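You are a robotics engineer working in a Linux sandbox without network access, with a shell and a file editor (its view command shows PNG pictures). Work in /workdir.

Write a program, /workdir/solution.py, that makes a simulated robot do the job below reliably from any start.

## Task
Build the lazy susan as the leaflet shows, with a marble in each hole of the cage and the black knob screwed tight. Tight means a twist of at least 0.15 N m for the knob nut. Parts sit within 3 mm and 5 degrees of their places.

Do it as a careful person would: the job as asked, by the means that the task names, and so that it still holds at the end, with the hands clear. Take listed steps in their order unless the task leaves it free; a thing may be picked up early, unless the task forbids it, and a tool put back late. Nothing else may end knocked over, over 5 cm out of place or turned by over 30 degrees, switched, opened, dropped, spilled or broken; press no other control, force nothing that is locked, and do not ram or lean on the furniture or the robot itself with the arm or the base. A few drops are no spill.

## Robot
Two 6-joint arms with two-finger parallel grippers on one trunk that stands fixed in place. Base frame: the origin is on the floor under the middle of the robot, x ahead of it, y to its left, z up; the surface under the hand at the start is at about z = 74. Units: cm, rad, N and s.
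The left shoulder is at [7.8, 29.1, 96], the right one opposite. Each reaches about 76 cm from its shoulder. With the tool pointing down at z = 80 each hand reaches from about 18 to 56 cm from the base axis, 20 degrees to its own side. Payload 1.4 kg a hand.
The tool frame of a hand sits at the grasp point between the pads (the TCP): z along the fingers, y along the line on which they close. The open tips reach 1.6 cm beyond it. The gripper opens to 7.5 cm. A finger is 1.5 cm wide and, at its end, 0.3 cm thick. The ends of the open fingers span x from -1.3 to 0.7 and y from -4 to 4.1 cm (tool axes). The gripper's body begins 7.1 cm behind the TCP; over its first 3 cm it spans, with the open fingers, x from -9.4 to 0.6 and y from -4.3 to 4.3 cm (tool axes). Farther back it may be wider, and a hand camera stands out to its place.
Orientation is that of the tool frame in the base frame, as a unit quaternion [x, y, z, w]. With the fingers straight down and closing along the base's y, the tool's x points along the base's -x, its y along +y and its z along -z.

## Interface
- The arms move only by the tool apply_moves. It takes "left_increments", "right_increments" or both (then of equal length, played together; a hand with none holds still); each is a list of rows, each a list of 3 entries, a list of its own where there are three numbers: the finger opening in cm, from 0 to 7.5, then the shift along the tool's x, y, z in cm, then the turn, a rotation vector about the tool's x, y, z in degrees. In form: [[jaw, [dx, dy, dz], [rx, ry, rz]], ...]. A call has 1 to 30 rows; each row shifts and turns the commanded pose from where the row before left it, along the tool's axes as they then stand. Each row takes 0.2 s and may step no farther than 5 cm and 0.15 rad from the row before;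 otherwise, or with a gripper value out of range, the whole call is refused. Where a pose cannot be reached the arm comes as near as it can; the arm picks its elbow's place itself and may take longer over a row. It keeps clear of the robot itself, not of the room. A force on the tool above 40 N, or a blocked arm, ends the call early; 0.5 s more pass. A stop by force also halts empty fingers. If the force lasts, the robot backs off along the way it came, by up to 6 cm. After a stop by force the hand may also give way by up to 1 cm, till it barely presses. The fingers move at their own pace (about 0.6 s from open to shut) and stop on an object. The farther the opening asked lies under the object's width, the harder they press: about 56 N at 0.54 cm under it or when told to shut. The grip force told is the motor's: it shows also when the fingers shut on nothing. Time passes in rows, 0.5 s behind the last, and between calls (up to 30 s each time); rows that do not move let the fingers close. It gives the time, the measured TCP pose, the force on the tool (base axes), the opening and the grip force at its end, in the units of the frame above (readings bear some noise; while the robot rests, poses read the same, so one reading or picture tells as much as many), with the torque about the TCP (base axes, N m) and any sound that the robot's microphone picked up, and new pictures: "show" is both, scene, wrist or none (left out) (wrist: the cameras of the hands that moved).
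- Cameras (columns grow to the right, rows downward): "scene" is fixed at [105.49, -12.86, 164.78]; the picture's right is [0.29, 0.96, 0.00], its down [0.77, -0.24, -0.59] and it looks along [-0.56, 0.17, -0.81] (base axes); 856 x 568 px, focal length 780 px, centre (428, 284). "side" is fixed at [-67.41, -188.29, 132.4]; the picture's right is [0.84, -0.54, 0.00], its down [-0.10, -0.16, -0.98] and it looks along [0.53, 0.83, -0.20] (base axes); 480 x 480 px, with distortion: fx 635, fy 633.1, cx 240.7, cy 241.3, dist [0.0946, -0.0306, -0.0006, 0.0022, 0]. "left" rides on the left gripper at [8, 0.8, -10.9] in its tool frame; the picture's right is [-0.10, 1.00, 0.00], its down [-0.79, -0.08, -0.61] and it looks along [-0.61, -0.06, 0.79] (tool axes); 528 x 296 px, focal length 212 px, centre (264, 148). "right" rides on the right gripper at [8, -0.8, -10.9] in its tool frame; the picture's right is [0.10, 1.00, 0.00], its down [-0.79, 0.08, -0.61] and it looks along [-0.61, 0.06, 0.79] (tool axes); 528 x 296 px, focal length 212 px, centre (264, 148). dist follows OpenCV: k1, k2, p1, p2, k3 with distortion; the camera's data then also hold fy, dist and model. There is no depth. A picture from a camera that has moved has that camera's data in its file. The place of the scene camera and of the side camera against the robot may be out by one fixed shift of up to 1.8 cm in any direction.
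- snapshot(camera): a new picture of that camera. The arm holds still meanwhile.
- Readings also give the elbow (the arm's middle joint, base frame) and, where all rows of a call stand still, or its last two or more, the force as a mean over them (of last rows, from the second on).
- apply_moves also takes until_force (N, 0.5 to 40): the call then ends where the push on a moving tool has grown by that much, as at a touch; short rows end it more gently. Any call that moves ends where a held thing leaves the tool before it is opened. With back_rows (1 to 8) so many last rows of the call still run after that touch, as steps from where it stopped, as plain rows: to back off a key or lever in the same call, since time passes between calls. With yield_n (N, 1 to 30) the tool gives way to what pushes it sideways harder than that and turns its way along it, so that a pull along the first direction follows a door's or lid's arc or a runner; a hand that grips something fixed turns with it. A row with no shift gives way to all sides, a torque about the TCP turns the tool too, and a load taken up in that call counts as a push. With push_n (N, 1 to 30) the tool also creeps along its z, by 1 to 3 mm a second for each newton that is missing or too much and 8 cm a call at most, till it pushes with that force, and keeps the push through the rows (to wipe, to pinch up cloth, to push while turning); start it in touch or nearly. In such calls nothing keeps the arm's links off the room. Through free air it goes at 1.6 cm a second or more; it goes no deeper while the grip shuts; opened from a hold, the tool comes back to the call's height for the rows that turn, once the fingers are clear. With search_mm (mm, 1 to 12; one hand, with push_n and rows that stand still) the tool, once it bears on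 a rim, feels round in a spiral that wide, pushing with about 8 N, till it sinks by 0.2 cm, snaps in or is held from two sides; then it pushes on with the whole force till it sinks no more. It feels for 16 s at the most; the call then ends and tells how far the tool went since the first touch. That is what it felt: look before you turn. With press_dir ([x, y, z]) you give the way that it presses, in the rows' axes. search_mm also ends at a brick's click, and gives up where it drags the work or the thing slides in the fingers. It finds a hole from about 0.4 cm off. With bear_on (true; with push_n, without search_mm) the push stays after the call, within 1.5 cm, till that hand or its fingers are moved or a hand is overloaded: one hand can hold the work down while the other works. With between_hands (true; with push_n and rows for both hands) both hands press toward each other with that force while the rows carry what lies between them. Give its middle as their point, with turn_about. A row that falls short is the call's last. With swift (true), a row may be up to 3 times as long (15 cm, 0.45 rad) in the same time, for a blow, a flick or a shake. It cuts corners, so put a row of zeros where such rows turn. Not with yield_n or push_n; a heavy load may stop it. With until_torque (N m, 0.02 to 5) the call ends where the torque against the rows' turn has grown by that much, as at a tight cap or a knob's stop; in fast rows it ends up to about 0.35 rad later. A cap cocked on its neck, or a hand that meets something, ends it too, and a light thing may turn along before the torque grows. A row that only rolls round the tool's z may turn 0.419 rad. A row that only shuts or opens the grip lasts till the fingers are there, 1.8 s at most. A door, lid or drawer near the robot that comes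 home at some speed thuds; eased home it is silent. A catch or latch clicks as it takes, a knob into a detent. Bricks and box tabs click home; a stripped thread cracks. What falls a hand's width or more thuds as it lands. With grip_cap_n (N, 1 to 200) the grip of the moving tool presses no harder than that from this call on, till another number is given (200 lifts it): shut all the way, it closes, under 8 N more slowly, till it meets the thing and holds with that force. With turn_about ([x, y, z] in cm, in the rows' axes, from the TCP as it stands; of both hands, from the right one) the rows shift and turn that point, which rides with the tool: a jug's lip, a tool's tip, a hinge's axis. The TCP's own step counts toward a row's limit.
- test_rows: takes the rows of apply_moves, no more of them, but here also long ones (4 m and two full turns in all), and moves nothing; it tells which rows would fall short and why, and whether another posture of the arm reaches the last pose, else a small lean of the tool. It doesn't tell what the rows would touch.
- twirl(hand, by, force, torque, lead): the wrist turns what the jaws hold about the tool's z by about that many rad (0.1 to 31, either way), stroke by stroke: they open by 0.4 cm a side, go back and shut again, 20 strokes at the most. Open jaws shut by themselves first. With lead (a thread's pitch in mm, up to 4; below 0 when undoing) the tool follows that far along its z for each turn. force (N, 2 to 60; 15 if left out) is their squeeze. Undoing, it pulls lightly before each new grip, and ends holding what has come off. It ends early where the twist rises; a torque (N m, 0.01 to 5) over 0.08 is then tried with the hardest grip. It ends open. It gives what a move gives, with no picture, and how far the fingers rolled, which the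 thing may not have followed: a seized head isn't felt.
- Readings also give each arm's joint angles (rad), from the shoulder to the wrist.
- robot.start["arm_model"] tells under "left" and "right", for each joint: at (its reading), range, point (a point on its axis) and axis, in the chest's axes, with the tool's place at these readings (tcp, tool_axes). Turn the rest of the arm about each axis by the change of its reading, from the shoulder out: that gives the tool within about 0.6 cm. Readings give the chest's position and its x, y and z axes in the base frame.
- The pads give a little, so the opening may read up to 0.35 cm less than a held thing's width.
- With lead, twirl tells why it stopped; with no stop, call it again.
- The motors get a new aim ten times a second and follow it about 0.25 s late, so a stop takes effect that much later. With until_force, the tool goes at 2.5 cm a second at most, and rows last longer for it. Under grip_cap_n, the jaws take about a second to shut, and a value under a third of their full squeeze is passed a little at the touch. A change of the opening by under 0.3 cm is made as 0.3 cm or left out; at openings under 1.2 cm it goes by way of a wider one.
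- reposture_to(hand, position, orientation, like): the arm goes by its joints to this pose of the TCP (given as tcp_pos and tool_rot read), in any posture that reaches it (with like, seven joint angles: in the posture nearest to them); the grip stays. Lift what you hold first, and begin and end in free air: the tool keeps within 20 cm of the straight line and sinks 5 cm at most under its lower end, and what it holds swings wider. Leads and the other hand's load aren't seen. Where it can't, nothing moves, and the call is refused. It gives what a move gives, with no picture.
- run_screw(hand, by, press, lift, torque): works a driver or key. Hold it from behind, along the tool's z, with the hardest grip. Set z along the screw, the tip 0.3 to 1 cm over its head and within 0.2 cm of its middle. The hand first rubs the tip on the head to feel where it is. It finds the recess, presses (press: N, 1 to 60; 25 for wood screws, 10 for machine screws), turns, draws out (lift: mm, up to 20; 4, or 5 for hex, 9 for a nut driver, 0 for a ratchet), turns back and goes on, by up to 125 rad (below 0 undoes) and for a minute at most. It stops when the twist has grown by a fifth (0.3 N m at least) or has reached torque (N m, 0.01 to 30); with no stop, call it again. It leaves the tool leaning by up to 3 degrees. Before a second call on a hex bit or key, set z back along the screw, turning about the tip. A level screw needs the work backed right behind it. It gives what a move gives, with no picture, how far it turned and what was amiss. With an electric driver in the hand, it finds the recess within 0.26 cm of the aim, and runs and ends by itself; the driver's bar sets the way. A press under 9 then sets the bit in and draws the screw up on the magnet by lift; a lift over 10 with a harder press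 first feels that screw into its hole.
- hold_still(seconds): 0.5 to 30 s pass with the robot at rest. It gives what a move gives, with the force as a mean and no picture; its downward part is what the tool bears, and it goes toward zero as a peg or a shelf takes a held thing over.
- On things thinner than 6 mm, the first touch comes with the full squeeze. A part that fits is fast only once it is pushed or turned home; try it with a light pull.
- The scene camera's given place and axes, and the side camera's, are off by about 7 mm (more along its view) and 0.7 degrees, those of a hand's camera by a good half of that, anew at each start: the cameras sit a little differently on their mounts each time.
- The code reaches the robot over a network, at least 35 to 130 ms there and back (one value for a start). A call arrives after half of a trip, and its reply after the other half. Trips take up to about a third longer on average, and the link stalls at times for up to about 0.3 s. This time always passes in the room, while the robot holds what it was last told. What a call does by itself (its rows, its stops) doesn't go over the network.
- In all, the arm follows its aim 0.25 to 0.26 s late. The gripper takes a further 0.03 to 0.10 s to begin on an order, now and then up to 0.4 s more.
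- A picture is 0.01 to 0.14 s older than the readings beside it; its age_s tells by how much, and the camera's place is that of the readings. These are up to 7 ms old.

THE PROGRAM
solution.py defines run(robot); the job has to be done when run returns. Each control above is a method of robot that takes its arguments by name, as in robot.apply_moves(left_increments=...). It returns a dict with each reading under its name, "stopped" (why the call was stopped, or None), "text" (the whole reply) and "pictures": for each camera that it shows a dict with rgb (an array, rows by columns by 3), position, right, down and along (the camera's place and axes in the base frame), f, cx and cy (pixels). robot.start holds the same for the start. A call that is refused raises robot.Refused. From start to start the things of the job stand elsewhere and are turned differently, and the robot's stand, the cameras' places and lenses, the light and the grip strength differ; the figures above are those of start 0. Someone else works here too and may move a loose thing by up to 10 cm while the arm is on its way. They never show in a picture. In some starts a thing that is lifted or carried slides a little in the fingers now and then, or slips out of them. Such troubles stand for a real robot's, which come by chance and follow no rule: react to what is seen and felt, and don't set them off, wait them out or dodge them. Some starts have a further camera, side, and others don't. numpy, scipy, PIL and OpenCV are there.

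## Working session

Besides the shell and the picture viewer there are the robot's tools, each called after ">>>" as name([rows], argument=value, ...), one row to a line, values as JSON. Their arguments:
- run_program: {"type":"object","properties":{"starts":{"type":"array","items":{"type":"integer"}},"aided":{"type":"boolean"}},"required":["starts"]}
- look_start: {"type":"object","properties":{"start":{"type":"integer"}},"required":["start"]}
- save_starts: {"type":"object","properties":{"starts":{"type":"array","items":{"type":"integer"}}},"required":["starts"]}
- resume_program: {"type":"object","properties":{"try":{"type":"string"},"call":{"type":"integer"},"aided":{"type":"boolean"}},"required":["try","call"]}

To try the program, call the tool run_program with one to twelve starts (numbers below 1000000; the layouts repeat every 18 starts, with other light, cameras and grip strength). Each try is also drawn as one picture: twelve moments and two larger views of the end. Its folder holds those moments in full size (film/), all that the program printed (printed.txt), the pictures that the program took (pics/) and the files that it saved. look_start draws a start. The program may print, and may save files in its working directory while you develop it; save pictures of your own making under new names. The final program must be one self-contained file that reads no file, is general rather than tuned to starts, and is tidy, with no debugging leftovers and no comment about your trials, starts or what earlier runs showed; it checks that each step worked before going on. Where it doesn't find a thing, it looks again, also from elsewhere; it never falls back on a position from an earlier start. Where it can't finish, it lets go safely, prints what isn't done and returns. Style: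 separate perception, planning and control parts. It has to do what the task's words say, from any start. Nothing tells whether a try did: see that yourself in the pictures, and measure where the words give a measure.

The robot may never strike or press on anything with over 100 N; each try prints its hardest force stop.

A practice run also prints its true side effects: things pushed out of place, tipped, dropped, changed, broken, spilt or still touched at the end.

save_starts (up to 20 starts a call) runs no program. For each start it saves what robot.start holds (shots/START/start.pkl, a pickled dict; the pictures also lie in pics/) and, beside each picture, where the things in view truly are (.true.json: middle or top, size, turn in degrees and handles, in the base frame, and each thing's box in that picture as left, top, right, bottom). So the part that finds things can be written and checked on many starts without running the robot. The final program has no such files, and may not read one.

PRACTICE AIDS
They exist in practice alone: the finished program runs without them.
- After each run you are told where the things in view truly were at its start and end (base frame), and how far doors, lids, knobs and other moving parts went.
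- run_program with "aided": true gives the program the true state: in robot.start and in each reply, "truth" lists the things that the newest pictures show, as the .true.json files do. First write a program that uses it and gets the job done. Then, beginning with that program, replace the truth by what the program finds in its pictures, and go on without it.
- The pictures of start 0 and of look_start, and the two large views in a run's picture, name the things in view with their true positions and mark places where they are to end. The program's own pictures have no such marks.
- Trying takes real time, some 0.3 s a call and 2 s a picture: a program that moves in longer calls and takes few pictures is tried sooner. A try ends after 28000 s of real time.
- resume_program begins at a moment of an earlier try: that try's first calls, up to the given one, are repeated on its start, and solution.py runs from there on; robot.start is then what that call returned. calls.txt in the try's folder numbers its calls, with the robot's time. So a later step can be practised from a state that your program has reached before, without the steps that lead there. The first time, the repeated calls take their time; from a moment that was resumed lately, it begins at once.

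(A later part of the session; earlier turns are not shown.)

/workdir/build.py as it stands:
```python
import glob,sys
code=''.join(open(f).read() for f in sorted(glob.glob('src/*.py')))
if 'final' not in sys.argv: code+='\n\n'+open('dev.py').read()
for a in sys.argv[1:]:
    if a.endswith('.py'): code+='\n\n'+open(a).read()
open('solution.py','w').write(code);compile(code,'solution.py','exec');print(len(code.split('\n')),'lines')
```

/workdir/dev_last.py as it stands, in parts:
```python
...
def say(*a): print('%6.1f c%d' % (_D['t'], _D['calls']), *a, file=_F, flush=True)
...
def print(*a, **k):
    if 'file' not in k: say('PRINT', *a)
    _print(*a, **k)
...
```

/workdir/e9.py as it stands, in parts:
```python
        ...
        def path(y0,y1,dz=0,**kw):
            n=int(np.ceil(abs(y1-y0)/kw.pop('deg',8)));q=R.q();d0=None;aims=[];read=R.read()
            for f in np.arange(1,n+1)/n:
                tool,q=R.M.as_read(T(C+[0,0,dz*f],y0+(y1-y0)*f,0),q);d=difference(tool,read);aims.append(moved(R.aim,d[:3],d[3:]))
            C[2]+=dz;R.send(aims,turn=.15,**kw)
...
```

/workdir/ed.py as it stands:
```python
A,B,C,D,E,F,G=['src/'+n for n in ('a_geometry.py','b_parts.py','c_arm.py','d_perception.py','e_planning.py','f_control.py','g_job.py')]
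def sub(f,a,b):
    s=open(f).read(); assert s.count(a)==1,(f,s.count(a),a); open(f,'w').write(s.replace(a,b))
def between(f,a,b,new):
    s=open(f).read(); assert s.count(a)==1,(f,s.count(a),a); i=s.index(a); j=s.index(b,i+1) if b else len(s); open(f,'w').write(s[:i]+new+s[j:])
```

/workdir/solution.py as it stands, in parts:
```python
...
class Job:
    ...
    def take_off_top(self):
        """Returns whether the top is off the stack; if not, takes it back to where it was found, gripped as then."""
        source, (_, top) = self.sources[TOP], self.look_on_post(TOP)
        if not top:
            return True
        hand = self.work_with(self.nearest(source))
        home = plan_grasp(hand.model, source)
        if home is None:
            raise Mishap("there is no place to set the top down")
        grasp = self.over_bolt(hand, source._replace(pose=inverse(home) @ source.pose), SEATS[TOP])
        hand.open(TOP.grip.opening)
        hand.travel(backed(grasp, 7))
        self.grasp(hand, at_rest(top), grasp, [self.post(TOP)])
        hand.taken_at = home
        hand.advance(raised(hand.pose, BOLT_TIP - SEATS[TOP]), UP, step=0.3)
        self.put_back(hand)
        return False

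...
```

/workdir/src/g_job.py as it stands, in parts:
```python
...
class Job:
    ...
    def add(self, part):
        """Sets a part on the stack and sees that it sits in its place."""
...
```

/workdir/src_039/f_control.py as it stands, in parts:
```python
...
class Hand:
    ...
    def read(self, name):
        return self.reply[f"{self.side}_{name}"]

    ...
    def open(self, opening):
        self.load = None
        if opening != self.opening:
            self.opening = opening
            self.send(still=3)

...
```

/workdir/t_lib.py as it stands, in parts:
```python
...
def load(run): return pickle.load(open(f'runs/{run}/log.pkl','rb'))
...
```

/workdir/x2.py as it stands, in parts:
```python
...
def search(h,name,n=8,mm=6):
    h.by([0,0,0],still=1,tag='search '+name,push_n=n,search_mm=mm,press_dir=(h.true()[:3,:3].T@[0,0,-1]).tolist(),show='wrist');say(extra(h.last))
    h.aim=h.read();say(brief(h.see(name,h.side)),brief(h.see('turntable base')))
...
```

```bash
cd /workdir; cat > st12.py <<'E'
import glob,re,os,numpy as np
np.set_printoptions(precision=2,suppress=True,linewidth=200)
num=lambda s: np.array([float(x) for x in s.split()])
rows=[]
for d in sorted(glob.glob('runs/0[2-4]*')):
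    run=os.path.basename(d)
    if int(run[:3])<23 or not os.path.exists(d+'/say.txt'): continue
    L=open(d+'/say.txt').read().split('\n');tag='';stack=None;cur=None
    for l in L:
        if ' LOOK ' in l: tag=l.split()[-1]
        m=re.search(r'FIT \d+ (\w+) (\w+) \[([^]]*)\] sup ([\d.]+).*?(?:err \[([^]]*)\] tilt (\d+)/([\d.]+))',l)
        if m and m[2]=='stack' and tag.startswith('go_over_stack<preview'): stack=(num(m[5]),m[4],m[7]);cur=None
        if m and m[1]=='measure_load' and m[2]=='top' and tag.startswith('line_up') and stack and cur is None:
            cur=dict(run=run,stack=stack,load=num(m[5]),sup=m[4],tilt=(m[6],m[7]),n=0,last='');rows.append(cur)
        if cur is not None and ' . ' in l:
            t=l.split()[4]
            if 'press_home' in t or 'put_back' in t: stack=None;cur=None
            elif 'lift_off' in t: cur['n']+=1
            elif 'yaw' not in cur: cur['yaw']=l.split(' yt ')[1].split()[:2];cur['side']=l.split()[3]
B=np.array([r['load'][:2]-r['stack'][0][:2] for r in rows]);N=np.array([r['n'] for r in rows])
print(len(rows),'bias mean',np.median(B,0),'sd',B.std(0),'misses',np.bincount(np.minimum(N,10)))
for r,b in sorted(zip(rows,B),key=lambda x:-x[0]['n'])[:22]: print(r['run'][:3],r['run'][9:],r['side'],r['yaw'],'misses',r['n'],'bias',b,'z',(r['load'][2]-r['stack'][0][2]).round(2),'stack sup/tilt',r['stack'][1:],'load sup',r['sup'],r['tilt'])
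E
python st12.py
```

```text
59 bias mean [-0.1 -0.1] sd [0.08 0.07] misses [43  7  0  0  7  0  1  0  0  0  1]
047 5012 l ['-51', '3'] misses 16 bias [-0.25 -0.16] z -0.09 stack sup/tilt ('0.73', '1.2') load sup 0.83 ('1', '1.2')
034 4028 l ['-55', '6'] misses 6 bias [-0.15 -0.14] z -0.07 stack sup/tilt ('0.83', '0.8') load sup 0.95 ('0', '0.5')
023 18 l ['-49', '2'] misses 4 bias [-0.21 -0.06] z -0.08 stack sup/tilt ('0.88', '1.0') load sup 0.90 ('1', '1.2')
024 1011 l ['-50', '6'] misses 4 bias [-0.24 -0.11] z -0.08 stack sup/tilt ('0.79', '1.0') load sup 0.87 ('0', '0.7')
025 1010 l ['-50', '7'] misses 4 bias [-0.05 -0.16] z -0.1 stack sup/tilt ('0.80', '1.1') load sup 0.87 ('1', '1.3')
038 5012 l ['-51', '2'] misses 4 bias [-0.24 -0.01] z -0.23 stack sup/tilt ('0.89', '0.9') load sup 0.81 ('1', '0.8')
047 5012 l ['-51', '2'] misses 4 bias [-0.24 -0.11] z -0.1 stack sup/tilt ('0.78', '1.1') load sup 0.82 ('0', '0.7')
048 2018 l ['-52', '7'] misses 4 bias [-0.17 -0.23] z -0.15 stack sup/tilt ('0.83', '1.1') load sup 0.72 ('1', '1.4')
048 5004 l ['-48', '3'] misses 4 bias [-0.15 -0.17] z -0.11 stack sup/tilt ('0.68', '1.1') load sup 0.76 ('1', '1.4')
024 1014 l ['-51', '6'] misses 1 bias [-0.11 -0.06] z -0.12 stack sup/tilt ('0.76', '1.0') load sup 0.82 ('1', '1.0')
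036 4015 l ['-55', '22'] misses 1 bias [-0.13 -0.18] z -0.11 stack sup/tilt ('0.83', '0.9') load sup 0.92 ('1', '0.6')
036 4020 l ['-52', '13'] misses 1 bias [-0.12 -0.06] z -0.24 stack sup/tilt ('0.78', '1.0') load sup 0.89 ('1', '0.9')
036 4031 l ['-49', '3'] misses 1 bias [-0.01 -0.01] z -0.11 stack sup/tilt ('0.82', '0.3') load sup 0.89 ('0', '0.2')
038 5009 l ['-49', '3'] misses 1 bias [-0.15 -0.03] z -0.11 stack sup/tilt ('0.87', '0.5') load sup 0.93 ('1', '0.5')
047 5007 l ['-50', '6'] misses 1 bias [-0.14 -0.02] z -0.12 stack sup/tilt ('0.83', '0.8') load sup 0.90 ('0', '0.5')
048 5004 l ['-49', '2'] misses 1 bias [-0.09 -0.18] z -0.13 stack sup/tilt ('0.80', '1.0') load sup 0.75 ('1', '1.5')
023 11 l ['-50', '7'] misses 0 bias [-0.17 -0.12] z -0.21 stack sup/tilt ('0.85', '0.5') load sup 0.91 ('0', '0.6')
023 12 l ['-50', '6'] misses 0 bias [-0.1  -0.06] z -0.21 stack sup/tilt ('0.78', '0.8') load sup 0.85 ('1', '0.9')
023 13 l ['-52', '7'] misses 0 bias [-0.06 -0.09] z -0.07 stack sup/tilt ('0.82', '1.0') load sup 0.85 ('1', '1.1')
023 14 l ['-54', '7'] misses 0 bias [-0.07 -0.11] z -0.06 stack sup/tilt ('0.88', '0.5') load sup 0.94 ('1', '0.3')
023 15 l ['-53', '15'] misses 0 bias [-0.04 -0.13] z -0.08 stack sup/tilt ('0.86', '0.4') load sup 0.85 ('1', '0.5')
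023 16 l ['-50', '6'] misses 0 bias [-0.2  -0.15] z -0.22 stack sup/tilt ('0.83', '0.7') load sup 0.92 ('1', '0.9')
```

```bash
cd /workdir && cat > st13.py <<'E'
import glob,re,os,numpy as np,collections
np.set_printoptions(precision=3,suppress=True,linewidth=200)
num=lambda s: np.array([float(x) for x in s.split()])
R=collections.defaultdict(list)
for d in sorted(glob.glob('runs/0[2-4]*')):
    run=os.path.basename(d)
    if int(run[:3])<23 or not os.path.exists(d+'/say.txt'): continue
    tag='';stack=None
    for l in open(d+'/say.txt').read().split('\n'):
        if ' LOOK ' in l: tag=l.split()[-1]
        if ' . ' in l and ' yt ' in l: side=l.split()[3];yaw=float(l.split(' yt ')[1].split()[0])
        m=re.search(r'FIT \d+ (\w+) (\w+) \[([^]]*)\] sup ([\d.]+).*?(?:err \[([^]]*)\] tilt (\d+)/([\d.]+))',l)
        if not m: continue
        if m[2]=='stack' and tag.startswith('go_over_stack'): stack=(num(m[5]),side)
        if m[1]=='measure_load' and stack and stack[1]==side:
            R[m[2],side].append(np.r_[num(m[5])-stack[0],yaw]);stack=None
for k in sorted(R):
    a=np.array(R[k]);a=a[np.linalg.norm(a[:,:2],axis=1)<.6];y=np.radians(a[:,3])
    t=np.c_[a[:,0]*np.cos(y)+a[:,1]*np.sin(y),a[:,1]*np.cos(y)-a[:,0]*np.sin(y)]
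    print(k,len(a),'yaw %.0f'%np.median(a[:,3]),'base',a[:,:3].mean(0),'sd',a[:,:2].std(0),'fwd/left',t.mean(0),'sd',t.std(0))
# seated offsets of the true middles
import pickle
O=collections.defaultdict(list)
for d in sorted(glob.glob('runs/04[78]*')+glob.glob('runs/02[345]*')):
    for e in pickle.load(open(d+'/log.pkl','rb'))['views']:
        T={t['name']:t for t in e['truth'] or []}
        if 'turntable base' in T:
            for n in ('bush','marble cage','turntable top','thick washer','knob nut'):
                if n in T:
                    o=np.array(T[n]['centre'])-T['turntable base']['centre']
                    if np.hypot(*o[:2])<.4 and abs(T[n]['centre'][2]-{'b':78.7,'m':77.0,'tu':79.8,'th':81.9,'k':84.4}[n[:2] if n[0]=='t' else n[0]])<.15: O[n].append(o[:2])
for n in O: print(n,len(O[n]),np.mean(O[n],0))
E
python st13.py
```

```text
('bush', 'r') 62 yaw 50 base [-0.049 -0.033  0.07 ] sd [0.078 0.098] fwd/left [-0.057  0.015] sd [0.114 0.052]
('cage', 'r') 47 yaw 50 base [ 0.057 -0.085  0.072] sd [0.061 0.082] fwd/left [-0.03  -0.097] sd [0.059 0.084]
('knob', 'r') 23 yaw 86 base [-0.088 -0.133  0.14 ] sd [0.066 0.114] fwd/left [-0.139  0.078] sd [0.114 0.066]
('marble', 'r') 256 yaw 49 base [-0.141 -0.197 -0.046] sd [0.111 0.124] fwd/left [-0.237 -0.025] sd [0.149 0.087]
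('top', 'l') 59 yaw -51 base [-0.1   -0.089 -0.126] sd [0.081 0.074] fwd/left [ 0.007 -0.133] sd [0.069 0.086]
('washer', 'r') 22 yaw 51 base [-0.087 -0.05   0.01 ] sd [0.066 0.104] fwd/left [-0.095  0.036] sd [0.1   0.072]
bush 2596 [0.023 0.027]
marble cage 2308 [0.066 0.076]
turntable top 945 [0.051 0.053]
thick washer 561 [0.035 0.009]
knob nut 90 [0. 0.]
```

```bash
cd /workdir && cat > st14.py <<'E'
"""how far the base is truly pushed while each part is threaded"""
import glob,os,pickle,collections,numpy as np
np.set_printoptions(precision=3,suppress=True,linewidth=200)
R=collections.defaultdict(list)
for d in sorted(glob.glob('runs/0[2-4]*')):
    run=os.path.basename(d)
    if int(run[:3])<23 or not os.path.exists(d+'/log.pkl'): continue
    L=pickle.load(open(d+'/log.pkl','rb'));V=L['views']
    if not any(e['truth'] for e in V[:5]): continue
    def base(e):
        t=[t for t in e['truth'] or [] if t['name']=='turntable base'];return np.array(t[0]['centre'][:2]) if t else None
    seen=set()
    for j,n,a,k,r in L['fits']:
        if n!='measure_load' or not r or r[1][1]=='marble' or not any(s in V[j]['tag'] for s in ('line_up',)): continue
        name=r[1][1];end=next((i for i in range(j+1,len(V)) if V[i]['tag'].startswith(('look_on_post','regrip'))),None)
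        if end is None or (name,end) in seen: continue
        seen.add((name,end))
        b0=next((base(V[i]) for i in range(j,max(j-6,0),-1) if base(V[i]) is not None),None)
        b1=next((base(V[i]) for i in range(end,min(end+12,len(V))) if base(V[i]) is not None and not V[i]['tag'].startswith(('line_up','review'))),None)
        if b0 is not None and b1 is not None: R[name].append(b1-b0)
for k in R:
    a=np.array(R[k]);a=a[np.linalg.norm(a,axis=1)<1];print(k,len(a),'mean',a.mean(0),'sd',a.std(0),'moved',(np.linalg.norm(a,axis=1)>.05).sum())
E
timeout 570 python st14.py
```

```text
bush 61 mean [0.067 0.064] sd [0.111 0.101] moved 27
cage 46 mean [0.03  0.043] sd [0.055 0.097] moved 21
top 59 mean [0.003 0.003] sd [0.032 0.106] moved 12
washer 22 mean [0.009 0.032] sd [0.029 0.126] moved 4
knob 22 mean [0.    0.027] sd [0.    0.125] moved 1
```

```bash
cd /workdir && cat > st15.py <<'E'
"""where the hand ends when the part is seated, against where it first aimed"""
import glob,re,os,numpy as np,collections
np.set_printoptions(precision=3,suppress=True,linewidth=200)
num=lambda s: np.array([float(x) for x in s.split()])
R=collections.defaultdict(list)
for d in sorted(glob.glob('runs/0[2-4]*')):
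    run=os.path.basename(d)
    if int(run[:3])<23 or not os.path.exists(d+'/say.txt'): continue
    tag='';cur=None;stack=None
    for l in open(d+'/say.txt').read().split('\n'):
        if ' LOOK ' in l: tag=l.split()[-1]
        if ' . ' in l and ' yt ' in l:
            side=l.split()[3];t=l.split()[4];yaw=float(l.split(' yt ')[1].split()[0]);p=num(re.search(r' p \[([^]]*)\]',l)[1])
            if cur:
                if 'probe' in t and 'aim' not in cur and 'advance' in t: cur['aim']=last
                if 'lift_off' in t: cur['n']+=1
                if 'advance<press_home' in t: cur['seat']=p
                if 'release' in t:
                    if 'aim' in cur and 'seat' in cur and 'press_home' in t: R[cur['name'],side].append(np.r_[(cur['seat']-cur['aim'])[:2],yaw,cur['n']])
                    cur=None
            last=p
        m=re.search(r'FIT \d+ measure_load (\w+) ',l)
        if m and tag.startswith(('line_up','go_over_stack<line_up')) and cur is None: cur=dict(name=m[1],n=0)
for k in sorted(R):
    a=np.array(R[k]);a=a[np.linalg.norm(a[:,:2],axis=1)<.8];y=np.radians(a[:,2])
    t=np.c_[a[:,0]*np.cos(y)+a[:,1]*np.sin(y),a[:,1]*np.cos(y)-a[:,0]*np.sin(y)]
    print(k,len(a),'base',np.median(a[:,:2],0),'sd',a[:,:2].std(0),'fwd/left',np.median(t,0),'misses',np.bincount(np.minimum(a[:,3],8).astype(int)),'after>=2 misses',np.median(t[a[:,3]>=2],0) if (a[:,3]>=2).any() else '')
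E
python st15.py
```

```text
('bush', 'r') 96 base [-0.005 -0.045] sd [0.074 0.069] fwd/left [-0.027 -0.02 ] misses [81  7  2  1  3  2] after>=2 misses [ 0.064 -0.087]
('cage', 'r') 82 base [-0.025 -0.035] sd [0.081 0.093] fwd/left [-0.038 -0.005] misses [54 13  3  4  3  0  1  0  4] after>=2 misses [-0.074 -0.018]
('top', 'l') 91 base [-0.04  0.01] sd [0.074 0.09 ] fwd/left [-0.036 -0.026] misses [71  8  0  1  7  0  0  0  4] after>=2 misses [-0.067 -0.143]
('washer', 'r') 56 base [-0.06  -0.065] sd [0.069 0.088] fwd/left [-0.089  0.002] misses [51  3  0  0  1  0  0  0  1] after>=2 misses [-0.375 -0.028]
```

```bash
cd /workdir && python - <<'E'
from ed import *
sub(G,'''"""Returns whether the top is off the stack; if not, takes it back to where it was found, gripped as then."""''',
 '''"""Takes the top back to where it was found, gripped as it was there; returns whether it was off already."""''')
E
python build.py final && cp solution.py final_c.py && cp -r src src_049 && awk 'length>120' solution.py | wc -l && python -m pyflakes solution.py 2>&1 | head; diff final_b.py final_c.py
```

```text
1971 lines
0
python3.13: No module named pyflakes
754a755,763
> def tracked(view, before, found, blockers):
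>     """A thing as found anew, unless it fits as well right by the place where the same camera saw it before."""
>     covariance = spread(0.15, 0.01, 0.05 * DEG, 2 * DEG)
>     close_by = refine(view, before.shape, before.pose, before.pose, covariance, blockers, (2, 1.5, 1.5))
>     if found and found.support > close_by.support + 0.05:
>         return found
>     return close_by if close_by.support > before.shape.proof else before
> 
> 
1263a1273,1274
> # The support that tells a marble from a round blue patch on something else.
> CERTAIN = 0.85
1274c1285
<         self.touched = {}
---
>         self.touched, self.sources = {}, {}
1287c1298
<                 ("the top on the marbles", lambda: self.add(TOP)),
---
>                 ("the top on all six marbles", lambda: self.repeat(self.close_cage)),
1546a1558
>         self.sources[thing.shape] = thing
1668c1680,1681
<             self.watched = self.see_stack(watcher, watcher.look(), before, 18.0) or before
---
>             view = watcher.look()
>             self.watched = tracked(view, before, self.see_stack(watcher, view, before, 18.0), hand.carried())
1833a1847,1883
>         return False
> 
>     def close_cage(self):
>         """Sets the top on the full cage, and takes it off again if a marble is then found outside."""
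>         if TOP not in self.parts:
>             self.fill_cage()
>             self.add(TOP)
>         if self.finds_stray_marble():
>             print("Trying again: a marble has jumped out of the cage.")
>             self.repeat(self.take_off_top)
>             self.parts.remove(TOP)
>             self.filled, self.stack = [], self.stack._replace(shape=assembly(self.parts))
>         return TOP in self.parts
> 
>     def finds_stray_marble(self):
>         self.forget([thing for thing in self.loose if thing.shape is MARBLE])
>         for hand in (self.other(self.busy), self.busy):
>             self.survey(hand, survey_poses(hand.model, SURVEY_ROUNDS[0]), [MARBLE])
>         near_by = (self.inspect(thing) for thing in self.loose if thing.shape is MARBLE and thing.support > CERTAIN)
>         return any(thing.support > CERTAIN for _, thing, _ in filter(None, near_by))
> 
>     def take_off_top(self):
>         """Takes the top back to where it was found, gripped as it was there; returns whether it was off already."""
>         source, (_, top) = self.sources[TOP], self.look_on_post(TOP)
>         if not top:
>             return True
>         hand = self.work_with(self.nearest(source))
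>         home = plan_grasp(hand.model, source)
>         if home is None:
>             raise Mishap("there is no place to set the top down")
>         grasp = self.over_bolt(hand, source._replace(pose=inverse(home) @ source.pose), SEATS[TOP])
>         hand.open(TOP.grip.opening)
>         hand.travel(backed(grasp, 7))
>         self.grasp(hand, at_rest(top), grasp, [self.post(TOP)])
>         hand.taken_at = home
>         hand.advance(raised(hand.pose, BOLT_TIP - SEATS[TOP]), UP, step=0.3)
>         self.put_back(hand)
```

>>> run_program(starts=[7002,7003,7004,7005,7006,7007,7008,7009,7010,7011,7012,7013])

```text
start 7002: the program ran to its end; ended at 1286 s after 807 calls; force stops 0; side effects: none; picture: runs/049_start7002/film.png
truly, at the start (base frame, cm): turntable base middle [58.5, 1.1, 78.8], turned 116.0 degrees; bush middle [65.5, -37.0, 77.3], turned -90.0 degrees; marble cage middle [62.0, -25.0, 75.6], turned -90.0 degrees; marble middle [39.0, -21.0, 75.1], turned -37.0 degrees; marble middle [50.5, -24.8, 75.9], turned 180.0 degrees; marble middle [46.9, -29.3, 76.2], turned 177.0 degrees; marble middle [46.3, -8.0, 75.1], turned -118.0 degrees; marble middle [45.7, -20.0, 75.9], turned 170.0 degrees; marble middle [37.2, -30.7, 75.1], turned 83.0 degrees; turntable top middle [54.4, 31.0, 76.2], turned -80.0 degrees; thick washer middle [58.0, -37.0, 75.0], turned -90.0 degrees; knob nut middle [44.1, -36.5, 76.6], turned 71.0 degrees; turntable tray middle [54.4, 31.0, 74.7], turned -80.0 degrees; yellow t-shirt middle [51.7, -58.7, 76.3], its own corners (two of the hem, then the upper outer ends) [[53.7, -67.5, 74.2], [59.6, -60.5, 75.5], [60.5, -53.1, 75.1], [41.6, -62.1, 74.1]], the middle of its top edge [55.0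, -47.9, 75.4], 24% lying open
truly, at the end (base frame, cm): turntable base middle [31.8, -1.4, 78.8], turned 115.0 degrees; bush middle [31.9, -1.4, 78.7], turned -33.0 degrees; marble cage middle [31.9, -1.3, 77.0], turned -46.0 degrees; marble middle [38.0, 0.2, 77.1], turned -9.0 degrees; marble middle [30.3, -7.3, 77.1], turned -121.0 degrees; marble middle [25.9, -2.8, 77.1], turned -159.0 degrees; marble middle [27.6, 3.2, 77.1], turned -90.0 degrees; marble middle [36.3, -5.8, 77.1], turned -174.0 degrees; marble middle [33.6, 4.7, 77.1], turned 110.0 degrees; turntable top middle [31.8, -1.4, 79.8], turned -129.0 degrees; thick washer middle [31.8, -1.5, 81.9], turned -32.0 degrees; knob nut middle [31.8, -1.4, 84.4], turned 169.0 degrees; turntable tray middle [54.4, 31.0, 74.7], turned -80.0 degrees; marble tray middle [56.5, -28.5, 75.0], turned -90.0 degrees; yellow t-shirt middle [51.7, -58.7, 76.3], its own corners (two of the hem, then the upper outer ends) [[53.7, -67.5, 74.2], [59.6, -60.5, 75.5], [60.5, -53.1, 75.1], [41.6, -62.1, 74.1]], the middle of its top edge [55.0, -47.9, 75.4], 24% lying open
The lazy susan is built.

start 7003: the program ran to its end; ended at 1319 s after 746 calls; force stops 0; side effects: none; picture: runs/049_start7003/film.png
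truly, at the start (base frame, cm): turntable base middle [57.0, -15.5, 78.8], turned -13.0 degrees; bush middle [65.5, -52.0, 77.3], turned -90.0 degrees; marble cage middle [62.0, -40.0, 75.6], turned -90.0 degrees; marble middle [46.5, -34.7, 76.2], turned 140.0 degrees; marble middle [50.5, -39.8, 75.9], turned 180.0 degrees; marble middle [26.8, -47.5, 75.1], turned -53.0 degrees; marble middle [39.6, -31.2, 75.1], turned 158.0 degrees; marble middle [27.0, -34.2, 75.1], turned 49.0 degrees; marble middle [45.6, -46.5, 76.2], turned 98.0 degrees; turntable top middle [54.4, 12.7, 76.2], turned -94.0 degrees; thick washer middle [58.0, -52.0, 75.0], turned -90.0 degrees; knob nut middle [41.5, -57.1, 76.0], turned 119.0 degrees; turntable tray middle [54.4, 12.7, 74.7], turned -94.0 degrees; marble tray middle [56.5, -43.5, 75.0], turned -90.0 degrees; yellow t-shirt middle [51.7, -73.7, 76.3], its own corners (two of the hem, then the upper outer ends) [[53.7, -82.5, 74.2], [59.6, -75.5, 75.5], [60.5, -68.1, 75.1], [41.6, -77.1, 74.1]], the middle of its top edge [55.0, -62.9, 75.4], 24% lying open
truly, at the end (base frame, cm): turntable base middle [30.6, -4.8, 78.8], turned -13.0 degrees; bush middle [30.7, -4.8, 78.7], turned -28.0 degrees; marble cage middle [30.7, -4.7, 77.0], turned -35.0 degrees; marble middle [25.6, -1.2, 77.1], turned 155.0 degrees; marble middle [35.8, -8.3, 77.1], turned -133.0 degrees; marble middle [30.0, -10.8, 77.1], turned -3.0 degrees; marble middle [36.4, -2.2, 77.1], turned -157.0 degrees; marble middle [25.1, -7.2, 77.1], turned 101.0 degrees; marble middle [31.3, 1.4, 77.1], turned 165.0 degrees; turntable top middle [30.7, -4.7, 79.8], turned -132.0 degrees; thick washer middle [30.7, -4.8, 81.9], turned -26.0 degrees;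 knob nut middle [30.6, -4.8, 84.4], turned -137.0 degrees; marble tray middle [56.5, -43.5, 75.0], turned -90.0 degrees; turntable tray middle [54.4, 12.7, 74.7], turned -94.0 degrees
The lazy susan is built.

start 7004: the program ran to its end; ended at 1238 s after 729 calls; force stops 0; side effects: none; picture: runs/049_start7004/film.png
truly, at the start (base frame, cm): turntable base middle [54.6, -2.6, 78.8], turned 75.0 degrees; bush middle [65.5, -42.0, 77.3], turned -90.0 degrees; marble cage middle [62.0, -30.0, 75.6], turned -90.0 degrees; marble middle [50.5, -29.8, 75.9], turned 26.0 degrees; marble middle [34.3, -21.1, 75.1], turned 138.0 degrees; marble middle [44.0, -36.3, 76.2], turned -2.0 degrees; marble middle [45.7, -25.0, 75.9], turned 180.0 degrees; marble middle [45.7, -29.8, 75.9], turned 60.0 degrees; marble middle [43.9, -42.3, 75.7], turned -169.0 degrees; turntable top middle [54.3, 26.8, 76.2], turned -84.0 degrees; thick washer middle [58.0, -42.0, 75.0], turned -90.0 degrees; knob nut middle [25.7, -32.9, 76.0], turned -84.0 degrees; yellow t-shirt middle [51.7, -63.7, 76.3], its own corners (two of the hem, then the upper outer ends) [[53.7, -72.5, 74.2], [59.6, -65.5, 75.5], [60.5, -58.1, 75.1], [41.6, -67.1, 74.1]], the middle of its top edge [55.0, -52.9, 75.4], 24% lying open; marble tray middle [56.5, -33.5, 75.0], turned -90.0 degrees; turntable tray middle [54.3, 26.8, 74.7], turned -84.0 degrees
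truly, at the end (base frame, cm): turntable base middle [30.8, -0.4, 78.8], turned 74.0 degrees; bush middle [30.8, -0.4, 78.7], turned -29.0 degrees; marble cage middle [30.8, -0.3, 77.0], turned -41.0 degrees; marble middle [26.2, 3.7, 77.1], turned 85.0 degrees; marble middle [36.8, 1.8, 77.1], turned 166.0 degrees; marble middle [24.9, -2.5, 77.1], turned 6.0 degrees; marble middle [35.5, -4.3, 77.1], turned 162.0 degrees; marble middle [32.0, 5.9, 77.1], turned 143.0 degrees; marble middle [29.6, -6.3, 77.1], turned -95.0 degrees; turntable top middle [30.8, -0.4, 79.8], turned -130.0 degrees; thick washer middle [30.8, -0.5, 81.9], turned -27.0 degrees; knob nut middle [30.8, -0.4, 84.4], turned -8.0 degrees; turntable tray middle [54.3, 26.8, 74.7], turned -84.0 degrees; marble tray middle [56.5, -33.5, 75.0], turned -90.0 degrees; yellow t-shirt middle [51.7, -63.7, 76.3], its own corners (two of the hem, then the upper outer ends) [[53.7, -72.5, 74.2], [59.6, -65.5, 75.5], [60.5, -58.1, 75.1], [41.6, -67.1, 74.1]], the middle of its top edge [55.0, -52.9, 75.4], 24% lying open
The lazy susan is built.

start 7005: the program ran to its end; ended at 1348 s after 810 calls; force stops 0; side effects: none; picture: runs/049_start7005/film.png
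truly, at the start (base frame, cm): turntable base middle [54.8, 4.0, 78.8], turned -92.0 degrees; bush middle [65.5, -32.0, 77.3], turned -90.0 degrees; marble cage middle [62.0, -20.0, 75.6], turned -90.0 degrees; marble middle [48.3, -6.1, 75.1], turned 22.0 degrees; marble middle [39.0, -21.1, 75.1], turned 83.0 degrees; marble middle [34.7, -27.4, 75.1], turned 162.0 degrees; marble middle [49.8, -20.2, 76.2], turned -67.0 degrees; marble middle [45.7, -19.8, 75.9], turned 180.0 degrees; marble middle [52.0, -31.4, 75.7], turned 81.0 degrees; turntable top middle [54.9, 34.2, 76.2], turned -90.0 degrees; thick washer middle [58.0, -32.0, 75.0], turned -90.0 degrees; knob nut middle [43.8, -31.5, 76.6], turned -10.0 degrees; yellow t-shirt middle [51.7, -53.7, 76.3], its own corners (two of the hem, then the upper outer ends) [[53.7, -62.5, 74.2], [59.6, -55.5, 75.5], [60.5, -48.1, 75.1], [41.6, -57.1, 74.1]], the middle of its top edge [55.0, -42.9, 75.4], 24% lying open; marble tray middle [56.5, -23.5, 75.0], turned -90.0 degrees
truly, at the end (base frame, cm): turntable base middle [31.4, 0.2, 78.8], turned -91.0 degrees; bush middle [31.4, 0.2, 78.7], turned -36.0 degrees; marble cage middle [31.4, 0.3, 77.0], turned -52.0 degrees; marble middle [25.4, -0.6, 77.1], turned 49.0 degrees; marble middle [33.8, 6.1, 77.1], turned 120.0 degrees; marble middle [29.2, -5.4, 77.1], turned -142.0 degrees; marble middle [27.6, 5.1, 77.1], turned -22.0 degrees; marble middle [37.7, 1.2, 77.1], turned -151.0 degrees; marble middle [35.3, -4.5, 77.1], turned 123.0 degrees; turntable top middle [31.4, 0.2, 79.8], turned -157.0 degrees; thick washer middle [31.4, 0.2, 81.9], turned -56.0 degrees; knob nut middle [31.4, 0.2, 84.4], turned 60.0 degrees; turntable tray middle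 [54.9, 34.3, 74.7], turned -90.0 degrees; marble tray middle [56.5, -23.5, 75.0], turned -90.0 degrees; yellow t-shirt middle [51.7, -53.7, 76.3], its own corners (two of the hem, then the upper outer ends) [[53.7, -62.5, 74.2], [59.6, -55.5, 75.5], [60.5, -48.1, 75.1], [41.6, -57.1, 74.1]], the middle of its top edge [55.0, -42.9, 75.4], 24% lying open
The lazy susan is built.

start 7006: the program ran to its end; ended at 1235 s after 738 calls; force stops 0; side effects: none; picture: runs/049_start7006/film.png
truly, at the start (base frame, cm): turntable base middle [57.5, -4.9, 78.8], turned -87.0 degrees; bush middle [65.5, -42.0, 77.3], turned -90.0 degrees; marble cage middle [62.0, -30.0, 75.6], turned -90.0 degrees; marble middle [50.5, -25.0, 75.9], turned 180.0 degrees; marble middle [50.5, -29.8, 75.9], turned 180.0 degrees; marble middle [31.3, -34.4, 75.1], turned -133.0 degrees; marble middle [39.7, -28.3, 75.1], turned 171.0 degrees; marble middle [45.7, -25.0, 75.9], turned 17.0 degrees; marble middle [48.2, -47.4, 75.1], turned 77.0 degrees; turntable top middle [54.9, 27.2, 76.2], turned -84.0 degrees; thick washer middle [58.0, -42.0, 75.0], turned -90.0 degrees; knob nut middle [43.9, -39.1, 76.6], turned -5.0 degrees; yellow t-shirt middle [51.7, -63.7, 76.3], its own corners (two of the hem, then the upper outer ends) [[53.7, -72.5, 74.2], [59.6, -65.5, 75.5], [60.5, -58.1, 75.1], [41.6, -67.1, 74.1]], the middle of its top edge [55.0, -52.9, 75.4], 24% lying open; turntable tray middle [54.9, 27.2, 74.7], turned -84.0 degrees
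truly, at the end (base frame, cm): turntable base middle [28.7, 3.1, 78.8], turned -96.0 degrees; bush middle [28.7, 3.1, 78.7], turned -31.0 degrees; marble cage middle [28.7, 3.2, 77.0], turned -42.0 degrees; marble middle [29.9, 9.3, 77.1], turned 177.0 degrees; marble middle [33.4, -1.1, 77.1], turned -144.0 degrees; marble middle [27.5, -2.8, 77.1], turned -55.0 degrees; marble middle [24.2, 7.3, 77.1], turned -139.0 degrees; marble middle [34.7, 5.1, 77.1], turned 20.0 degrees; marble middle [22.8, 1.2, 77.1], turned -168.0 degrees; turntable top middle [28.7, 3.1, 79.8], turned -133.0 degrees; thick washer middle [28.7, 3.1, 81.9], turned -32.0 degrees; knob nut middle [28.7, 3.1, 84.4], turned 73.0 degrees; marble tray middle [56.5, -33.5, 75.0], turned -90.0 degrees; turntable tray middle [54.9, 27.1, 74.7], turned -84.0 degrees
The lazy susan is built.

start 7007: the program ran to its end; ended at 1330 s after 767 calls; force stops 0; side effects: none; picture: runs/049_start7007/film.png
truly, at the start (base frame, cm): turntable base middle [50.6, -5.1, 78.8], turned 15.0 degrees; bush middle [65.5, -47.0, 77.3], turned -90.0 degrees; marble cage middle [62.0, -35.0, 75.6], turned -90.0 degrees; marble middle [39.6, -36.8, 75.1], turned 2.0 degrees; marble middle [50.5, -34.8, 75.9], turned 180.0 degrees; marble middle [52.1, -47.8, 75.7], turned -16.0 degrees; marble middle [40.2, -31.6, 75.1], turned -56.0 degrees; marble middle [50.9, -28.6, 76.2], turned -11.0 degrees; marble middle [45.8, -48.2, 75.7], turned -53.0 degrees; turntable top middle [54.7, 23.6, 76.2], turned -94.0 degrees; thick washer middle [58.0, -47.0, 75.0], turned -90.0 degrees; knob nut middle [23.6, -38.8, 76.0], turned 166.0 degrees; yellow t-shirt middle [51.7, -68.7,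 76.3], its own corners (two of the hem, then the upper outer ends) [[53.7, -77.5, 74.2], [59.6, -70.5, 75.5], [60.5, -63.1, 75.1], [41.6, -72.1, 74.1]], the middle of its top edge [55.0, -57.9, 75.4], 24% lying open; marble tray middle [56.5, -38.5, 75.0], turned -90.0 degrees; turntable tray middle [54.7, 23.6, 74.7], turned -94.0 degrees
truly, at the end (base frame, cm): turntable base middle [30.3, 0.4, 78.8], turned 15.0 degrees; bush middle [30.3, 0.5, 78.7], turned -25.0 degrees; marble cage middle [30.3, 0.5, 77.0], turned -34.0 degrees; marble middle [29.9, -5.6, 77.1], turned 28.0 degrees; marble middle [25.3, 4.0, 77.1], turned -117.0 degrees; marble middle [35.5, -2.9, 77.1], turned -44.0 degrees; marble middle [36.0, 3.2, 77.1], turned -5.0 degrees; marble middle [30.8, 6.8, 77.1], turned 133.0 degrees; marble middle [24.7, -2.2, 77.1], turned 57.0 degrees; turntable top middle [30.3, 0.5, 79.8], turned -139.0 degrees; thick washer middle [30.3, 0.4, 81.9], turned -24.0 degrees; knob nut middle [30.3, 0.4, 84.4], turned -97.0 degrees; marble tray middle [56.5, -38.5, 75.0], turned -90.0 degrees; turntable tray middle [54.7, 23.6, 74.7], turned -94.0 degrees
truly, parts that move: brown carton left bottom flap turns from 90 (shut) to 0 (open) degrees: 0 at the start, 0 to 0 on the way, 0 at the end; brown carton front bottom flap turns from 90 (shut) to 0 (open) degrees: 0 at the start, 0 to 0 on the way, 0 at the end; brown carton back bottom flap turns from 90 (shut) to 0 (open) degrees: 0 at the start, 0 to 0 on the way, 0 at the end; brown carton right bottom flap turns from 90 (shut) to 0 (open) degrees: -0 at the start, -0 to -0 on the way, -0 at the end
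The lazy susan is built.

start 7008: the program ran to its end; ended at 1275 s after 753 calls; force stops 0; side effects: none; picture: runs/049_start7008/film.png
truly, at the start (base frame, cm): turntable base middle [48.9, -0.5, 78.8], turned 87.0 degrees; bush middle [65.5, -37.0, 77.3], turned -90.0 degrees; marble cage middle [62.0, -25.0, 75.6], turned -90.0 degrees; marble middle [47.2, -18.4, 76.2], turned 60.0 degrees; marble middle [39.5, -24.5, 75.1], turned 52.0 degrees; marble middle [43.7, -33.7, 75.7], turned -77.0 degrees; marble middle [39.4, -16.9, 75.1], turned -1.0 degrees; marble middle [45.7, -24.8, 75.9], turned -180.0 degrees; marble middle [50.9, -38.8, 75.7], turned 109.0 degrees; turntable top middle [54.4, 31.2, 76.2], turned -94.0 degrees; thick washer middle [58.0, -37.0, 75.0], turned -90.0 degrees; knob nut middle [36.1, -42.3, 76.0], turned -118.0 degrees; yellow t-shirt middle [51.7, -58.6, 76.3], its own corners (two of the hem, then the upper outer ends) [[53.7, -67.5, 74.2], [59.6, -60.5, 75.5], [60.5, -53.1, 75.1], [41.6, -62.1, 74.1]], the middle of its top edge [55.0, -47.9, 75.4], 24% lying open; turntable tray middle [54.4, 31.2, 74.7], turned -94.0 degrees; marble tray middle [56.5, -28.5, 75.0], turned -90.0 degrees
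truly, at the end (base frame, cm): turntable base middle [30.5, -1.9, 78.8], turned 88.0 degrees; bush middle [30.6, -1.9, 78.7], turned -34.0 degrees; marble cage middle [30.6, -1.8, 77.0], turned -49.0 degrees; marble middle [32.6, 4.2, 77.1], turned 21.0 degrees; marble middle [26.5, 2.9, 77.1], turned 100.0 degrees; marble middle [28.7, -7.6, 77.1], turned -23.0 degrees; marble middle [34.7, -6.4, 77.1], turned 16.0 degrees; marble middle [36.6, -0.6, 77.1], turned -143.0 degrees; marble middle [24.4, -3.1, 77.1], turned 55.0 degrees; turntable top middle [30.5, -1.8, 79.8], turned -148.0 degrees; thick washer middle [30.6, -1.9, 81.9], turned -45.0 degrees; knob nut middle [30.5, -1.9, 84.4], turned -24.0 degrees; turntable tray middle [54.4, 31.2, 74.7], turned -94.0 degrees; marble tray middle [56.5, -28.5, 75.0], turned -90.0 degrees; yellow t-shirt middle [51.7, -58.6, 76.3], its own corners (two of the hem, then the upper outer ends) [[53.7, -67.5, 74.2], [59.6, -60.5, 75.5], [60.5, -53.1, 75.1], [41.6, -62.1, 74.1]], the middle of its top edge [55.0, -47.9, 75.4], 24% lying open
Trying again: the washer is no longer where it was.
The lazy susan is built.

start 7009: the program ran to its end; ended at 1339 s after 780 calls; force stops 0; side effects: none; picture: runs/049_start7009/film.png
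truly, at the start (base frame, cm): turntable base middle [59.2, 4.9, 78.8], turned -167.0 degrees; bush middle [65.5, -32.0, 77.3], turned -90.0 degrees; marble cage middle [62.0, -20.0, 75.6], turned -90.0 degrees; marble middle [50.5, -15.0, 75.9], turned -180.0 degrees; marble middle [50.5, -19.8, 75.9], turned -180.0 degrees; marble middle [50.5, -24.6, 75.9], turned -180.0 degrees; marble middle [46.0, -12.9, 76.2], turned -93.0 degrees; marble middle [39.3, -19.2, 75.1], turned 152.0 degrees; marble middle [39.5, -24.1, 75.1], turned -76.0 degrees; turntable top middle [56.7, 34.6, 76.2], turned -89.0 degrees; thick washer middle [58.0, -32.0, 75.0], turned -90.0 degrees; knob nut middle [45.8, -32.3, 76.6], turned 3.0 degrees; yellow t-shirt middle [51.7, -53.6, 76.3], its own corners (two of the hem, then the upper outer ends) [[53.7, -62.5, 74.2], [59.6, -55.5, 75.5], [60.5, -48.1, 75.1], [41.6, -57.1, 74.1]], the middle of its top edge [55.0, -42.9, 75.4], 24% lying open; turntable tray middle [56.7, 34.6, 74.7], turned -89.0 degrees; marble tray middle [56.5, -23.5, 75.0], turned -90.0 degrees
truly, at the end (base frame, cm): turntable base middle [30.5, -1.4, 78.8], turned -173.0 degrees; bush middle [30.5, -1.3, 78.7], turned -44.0 degrees; marble cage middle [30.6, -1.3, 77.0], turned -56.0 degrees; marble middle [33.3, 4.3, 77.1], turned 174.0 degrees; marble middle [27.1, 3.9, 77.1], turned -141.0 degrees; marble middle [36.9, -0.9, 77.1], turned 166.0 degrees; marble middle [27.8, -6.8, 77.1], turned -41.0 degrees; marble middle [34.1, -6.4, 77.1], turned 169.0 degrees; marble middle [24.3, -1.6, 77.1], turned 28.0 degrees; turntable top middle [30.6, -1.4, 79.8], turned -153.0 degrees; thick washer middle [30.5, -1.3, 81.9], turned -59.0 degrees;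 knob nut middle [30.5, -1.4, 84.4], turned 7.0 degrees; turntable tray middle [56.7, 34.6, 74.7], turned -89.0 degrees; yellow t-shirt middle [51.7, -53.6, 76.3], its own corners (two of the hem, then the upper outer ends) [[53.7, -62.5, 74.2], [59.6, -55.5, 75.5], [60.5, -48.1, 75.1], [41.6, -57.1, 74.1]], the middle of its top edge [55.0, -42.9, 75.4], 24% lying open; marble tray middle [56.5, -23.5, 75.0], turned -90.0 degrees
The lazy susan is built.

start 7010: the program ran to its end; ended at 1413 s after 863 calls; force stops 0; side effects: none; picture: runs/049_start7010/film.png
truly, at the start (base frame, cm): turntable base middle [52.0, 1.0, 78.8], turned 101.0 degrees; bush middle [65.5, -37.0, 77.3], turned -90.0 degrees; marble cage middle [62.0, -25.0, 75.6], turned -90.0 degrees; marble middle [44.0, -22.4, 76.2], turned 0.0 degrees; marble middle [39.1, -24.8, 75.1], turned 130.0 degrees; marble middle [52.4, -38.7, 75.7], turned -9.0 degrees; marble middle [39.5, -19.7, 75.1], turned 46.0 degrees; marble middle [48.5, -24.4, 76.2], turned 165.0 degrees; marble middle [36.0, -29.8, 75.1], turned 53.0 degrees; turntable top middle [54.1, 27.3, 76.2], turned -90.0 degrees; thick washer middle [58.0, -37.0, 75.0], turned -90.0 degrees; knob nut middle [34.5, -36.5, 76.0], turned 99.0 degrees; yellow t-shirt middle [51.7, -58.7, 76.3], its own corners (two of the hem, then the upper outer ends) [[53.7, -67.5, 74.2], [59.6, -60.5, 75.5], [60.5, -53.1, 75.1], [41.6, -62.1, 74.1]], the middle of its top edge [55.0, -47.9, 75.4], 24% lying open; turntable tray middle [54.1, 27.3, 74.7], turned -90.0 degrees; marble tray middle [56.5, -28.5, 75.0], turned -90.0 degrees
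truly, at the end (base frame, cm): turntable base middle [30.4, -0.4, 78.8], turned 93.0 degrees; bush middle [30.4, -0.4, 78.7], turned -38.0 degrees; marble cage middle [30.5, -0.3, 77.0], turned -49.0 degrees; marble middle [32.5, 5.5, 77.1], turned 40.0 degrees; marble middle [26.4, 4.3, 77.1], turned 177.0 degrees; marble middle [34.7, -5.0, 77.1], turned -51.0 degrees; marble middle [24.4, -1.6, 77.1], turned 51.0 degrees; marble middle [36.6, 0.9, 77.1], turned -145.0 degrees; marble middle [28.6, -6.2, 77.1], turned 35.0 degrees; turntable top middle [30.4, -0.4, 79.8], turned -142.0 degrees; thick washer middle [30.4, -0.4, 81.9], turned -55.0 degrees; knob nut middle [30.4, -0.4, 84.4], turned -114.0 degrees; turntable tray middle [54.1, 27.3, 74.7], turned -90.0 degrees; marble tray middle [56.5, -28.5, 75.0], turned -90.0 degrees; yellow t-shirt middle [51.7, -58.7, 76.3], its own corners (two of the hem, then the upper outer ends) [[53.7, -67.5, 74.2], [59.6, -60.5, 75.5], [60.5, -53.1, 75.1], [41.6, -62.1, 74.1]], the middle of its top edge [55.0, -47.9, 75.4], 24% lying open
truly, parts that move: brown carton back bottom flap turns from 90 (shut) to 0 (open) degrees: 0 at the start, 0 to 0 on the way, 0 at the end; brown carton right bottom flap turns from 90 (shut) to 0 (open) degrees: -0 at the start, -0 to -0 on the way, -0 at the end
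The lazy susan is built.

start 7011: the program ran to its end; ended at 1243 s after 727 calls; force stops 0; side effects: none; picture: runs/049_start7011/film.png
truly, at the start (base frame, cm): turntable base middle [57.3, -5.7, 78.8], turned 22.0 degrees; bush middle [65.5, -42.0, 77.3], turned -90.0 degrees; marble cage middle [62.0, -30.0, 75.6], turned -90.0 degrees; marble middle [46.0, -23.4, 76.2], turned 63.0 degrees; marble middle [51.0, -28.8, 76.2], turned -160.0 degrees; marble middle [39.2, -32.5, 75.1], turned -87.0 degrees; marble middle [39.5, -20.1, 75.1], turned 41.0 degrees; marble middle [45.7, -29.8, 75.9], turned 180.0 degrees; marble middle [50.5, -38.6, 75.7], turned -68.0 degrees; turntable top middle [55.4, 22.1, 76.2], turned -85.0 degrees; thick washer middle [58.0, -42.0, 75.0], turned -90.0 degrees; knob nut middle [44.6, -47.2, 76.0], turned -59.0 degrees; marble tray middle [56.5, -33.5, 75.0], turned -90.0 degrees; turntable tray middle [55.4, 22.1, 74.7], turned -85.0 degrees
truly, at the end (base frame, cm): turntable base middle [30.4, -2.5, 78.8], turned 20.0 degrees; bush middle [30.5, -2.4, 78.7], turned -30.0 degrees; marble cage middle [30.5, -2.4, 77.0], turned -41.0 degrees; marble middle [35.1, -6.4, 77.1], turned 6.0 degrees; marble middle [25.8, 1.6, 77.1], turned -135.0 degrees; marble middle [31.8, 3.7, 77.1], turned -32.0 degrees; marble middle [36.4, -0.3, 77.1], turned 163.0 degrees; marble middle [29.1, -8.5, 77.1], turned -136.0 degrees; marble middle [24.6, -4.4, 77.1], turned 42.0 degrees; turntable top middle [30.5, -2.5, 79.8], turned -129.0 degrees; thick washer middle [30.5, -2.5, 81.9], turned -28.0 degrees; knob nut middle [30.4, -2.5, 84.4], turned 3.0 degrees; marble tray middle [56.5, -33.5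, 75.0], turned -90.0 degrees; turntable tray middle [55.4, 22.1, 74.7], turned -85.0 degrees; yellow t-shirt middle [51.7, -63.7, 76.3], its own corners (two of the hem, then the upper outer ends) [[53.7, -72.5, 74.2], [59.6, -65.5, 75.5], [60.5, -58.1, 75.1], [41.6, -67.1, 74.1]], the middle of its top edge [55.0, -52.9, 75.4], 24% lying open
The lazy susan is built.

start 7012: the program ran to its end; ended at 1308 s after 761 calls; force stops 0; side effects: none; picture: runs/049_start7012/film.png
truly, at the start (base frame, cm): turntable base middle [47.4, -6.3, 78.8], turned -161.0 degrees; bush middle [65.5, -42.0, 77.3], turned -90.0 degrees; marble cage middle [62.0, -30.0, 75.6], turned -90.0 degrees; marble middle [50.5, -25.0, 75.9], turned 180.0 degrees; marble middle [36.2, -21.3, 75.1], turned 49.0 degrees; marble middle [39.3, -40.2, 75.1], turned 164.0 degrees; marble middle [39.2, -27.2, 75.1], turned -65.0 degrees; marble middle [48.6, -29.2, 76.2], turned 110.0 degrees; marble middle [50.5, -34.6, 75.9], turned 27.0 degrees; turntable top middle [55.1, 27.1, 76.2], turned -88.0 degrees; thick washer middle [58.0, -42.0, 75.0], turned -90.0 degrees; knob nut middle [51.0, -44.0, 76.6], turned 149.0 degrees; yellow t-shirt middle [51.7, -63.7, 76.3], its own corners (two of the hem, then the upper outer ends) [[53.7, -72.5, 74.2], [59.6, -65.5, 75.5], [60.5, -58.1, 75.1], [41.6, -67.1, 74.1]], the middle of its top edge [55.0, -52.9, 75.4], 24% lying open; turntable tray middle [55.1, 27.1, 74.7], turned -88.0 degrees; marble tray middle [56.5, -33.5, 75.0], turned -90.0 degrees
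truly, at the end (base frame, cm): turntable base middle [30.2, 0.1, 78.8], turned -162.0 degrees; bush middle [30.2, 0.1, 78.7], turned -29.0 degrees; marble cage middle [30.3, 0.2, 77.0], turned -39.0 degrees; marble middle [36.2, 2.3, 77.1], turned 174.0 degrees; marble middle [35.2, -3.7, 77.1], turned 71.0 degrees; marble middle [24.5, -1.9, 77.1], turned -153.0 degrees; marble middle [31.3, 6.4, 77.1], turned -12.0 degrees; marble middle [25.4, 4.0, 77.1], turned -89.0 degrees; marble middle [29.4, -6.0, 77.1], turned 34.0 degrees; turntable top middle [30.3, 0.2, 79.8], turned -137.0 degrees; thick washer middle [30.2, 0.0, 81.9], turned -25.0 degrees; knob nut middle [30.2, 0.1, 84.4], turned -144.0 degrees; turntable tray middle [55.2, 27.1, 74.7], turned -88.0 degrees; marble tray middle [56.5, -33.5, 75.0], turned -90.0 degrees; yellow t-shirt middle [51.7, -63.7, 76.3], its own corners (two of the hem, then the upper outer ends) [[53.7, -72.5, 74.2], [59.6, -65.5, 75.5], [60.5, -58.1, 75.1], [41.6, -67.1, 74.1]], the middle of its top edge [55.0, -52.9, 75.4], 24% lying open
The lazy susan is built.

start 7013: the program ran to its end; ended at 1310 s after 823 calls; force stops 0; side effects: none; picture: runs/049_start7013/film.png
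truly, at the start (base frame, cm): turntable base middle [58.7, -8.1, 78.8], turned 95.0 degrees; bush middle [65.5, -42.0, 77.3], turned -90.0 degrees; marble cage middle [62.0, -30.0, 75.6], turned -90.0 degrees; marble middle [49.7, -32.4, 76.2], turned -30.0 degrees; marble middle [45.2, -25.9, 76.2], turned 49.0 degrees; marble middle [51.5, -52.0, 75.1], turned -167.0 degrees; marble middle [39.1, -29.1, 75.1], turned -67.0 degrees; marble middle [39.4, -22.9, 75.1], turned 82.0 degrees; marble middle [31.5, -45.2, 75.1], turned -135.0 degrees; turntable top middle [54.0, 25.2, 76.2], turned -89.0 degrees; thick washer middle [58.0, -42.0, 75.0], turned -90.0 degrees; knob nut middle [39.6, -39.2, 76.0], turned -1.0 degrees; yellow t-shirt middle [51.7, -63.7, 76.3], its own corners (two of the hem, then the upper outer ends) [[53.7, -72.5, 74.2], [59.6, -65.5, 75.5], [60.5, -58.1, 75.1], [41.6, -67.1, 74.1]], the middle of its top edge [55.0, -52.9, 75.4], 24% lying open; turntable tray middle [54.0, 25.2, 74.7], turned -89.0 degrees; marble tray middle [56.5, -33.5, 75.0], turned -90.0 degrees
truly, at the end (base frame, cm): turntable base middle [32.6, 0.5, 78.8], turned 91.0 degrees; bush middle [32.6, 0.6, 78.7], turned -36.0 degrees; marble cage middle [32.6, 0.6, 77.0], turned -47.0 degrees; marble middle [28.3, 5.2, 77.1], turned 101.0 degrees; marble middle [36.9, -3.9, 77.1], turned 81.0 degrees; marble middle [26.6, -0.8, 77.1], turned -10.0 degrees; marble middle [34.5, 6.6, 77.1], turned -22.0 degrees; marble middle [38.5, 2.1, 77.1], turned 93.0 degrees; marble middle [30.8, -5.4, 77.1], turned -35.0 degrees; turntable top middle [32.5, 0.6, 79.8], turned -141.0 degrees; thick washer middle [32.6, 0.6, 81.9], turned -34.0 degrees; knob nut middle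 [32.6, 0.5, 84.4], turned 63.0 degrees; turntable tray middle [54.0, 25.2, 74.7], turned -89.0 degrees; marble tray middle [56.5, -33.5, 75.0], turned -90.0 degrees; yellow t-shirt middle [51.7, -63.7, 76.3], its own corners (two of the hem, then the upper outer ends) [[53.7, -72.5, 74.2], [59.6, -65.5, 75.5], [60.5, -58.1, 75.1], [41.6, -67.1, 74.1]], the middle of its top edge [55.3, -53.0, 75.4], 24% lying open
The lazy susan is built.
```

```bash
cd /workdir; cmp solution.py final_c.py
```

```text
(no output)
```

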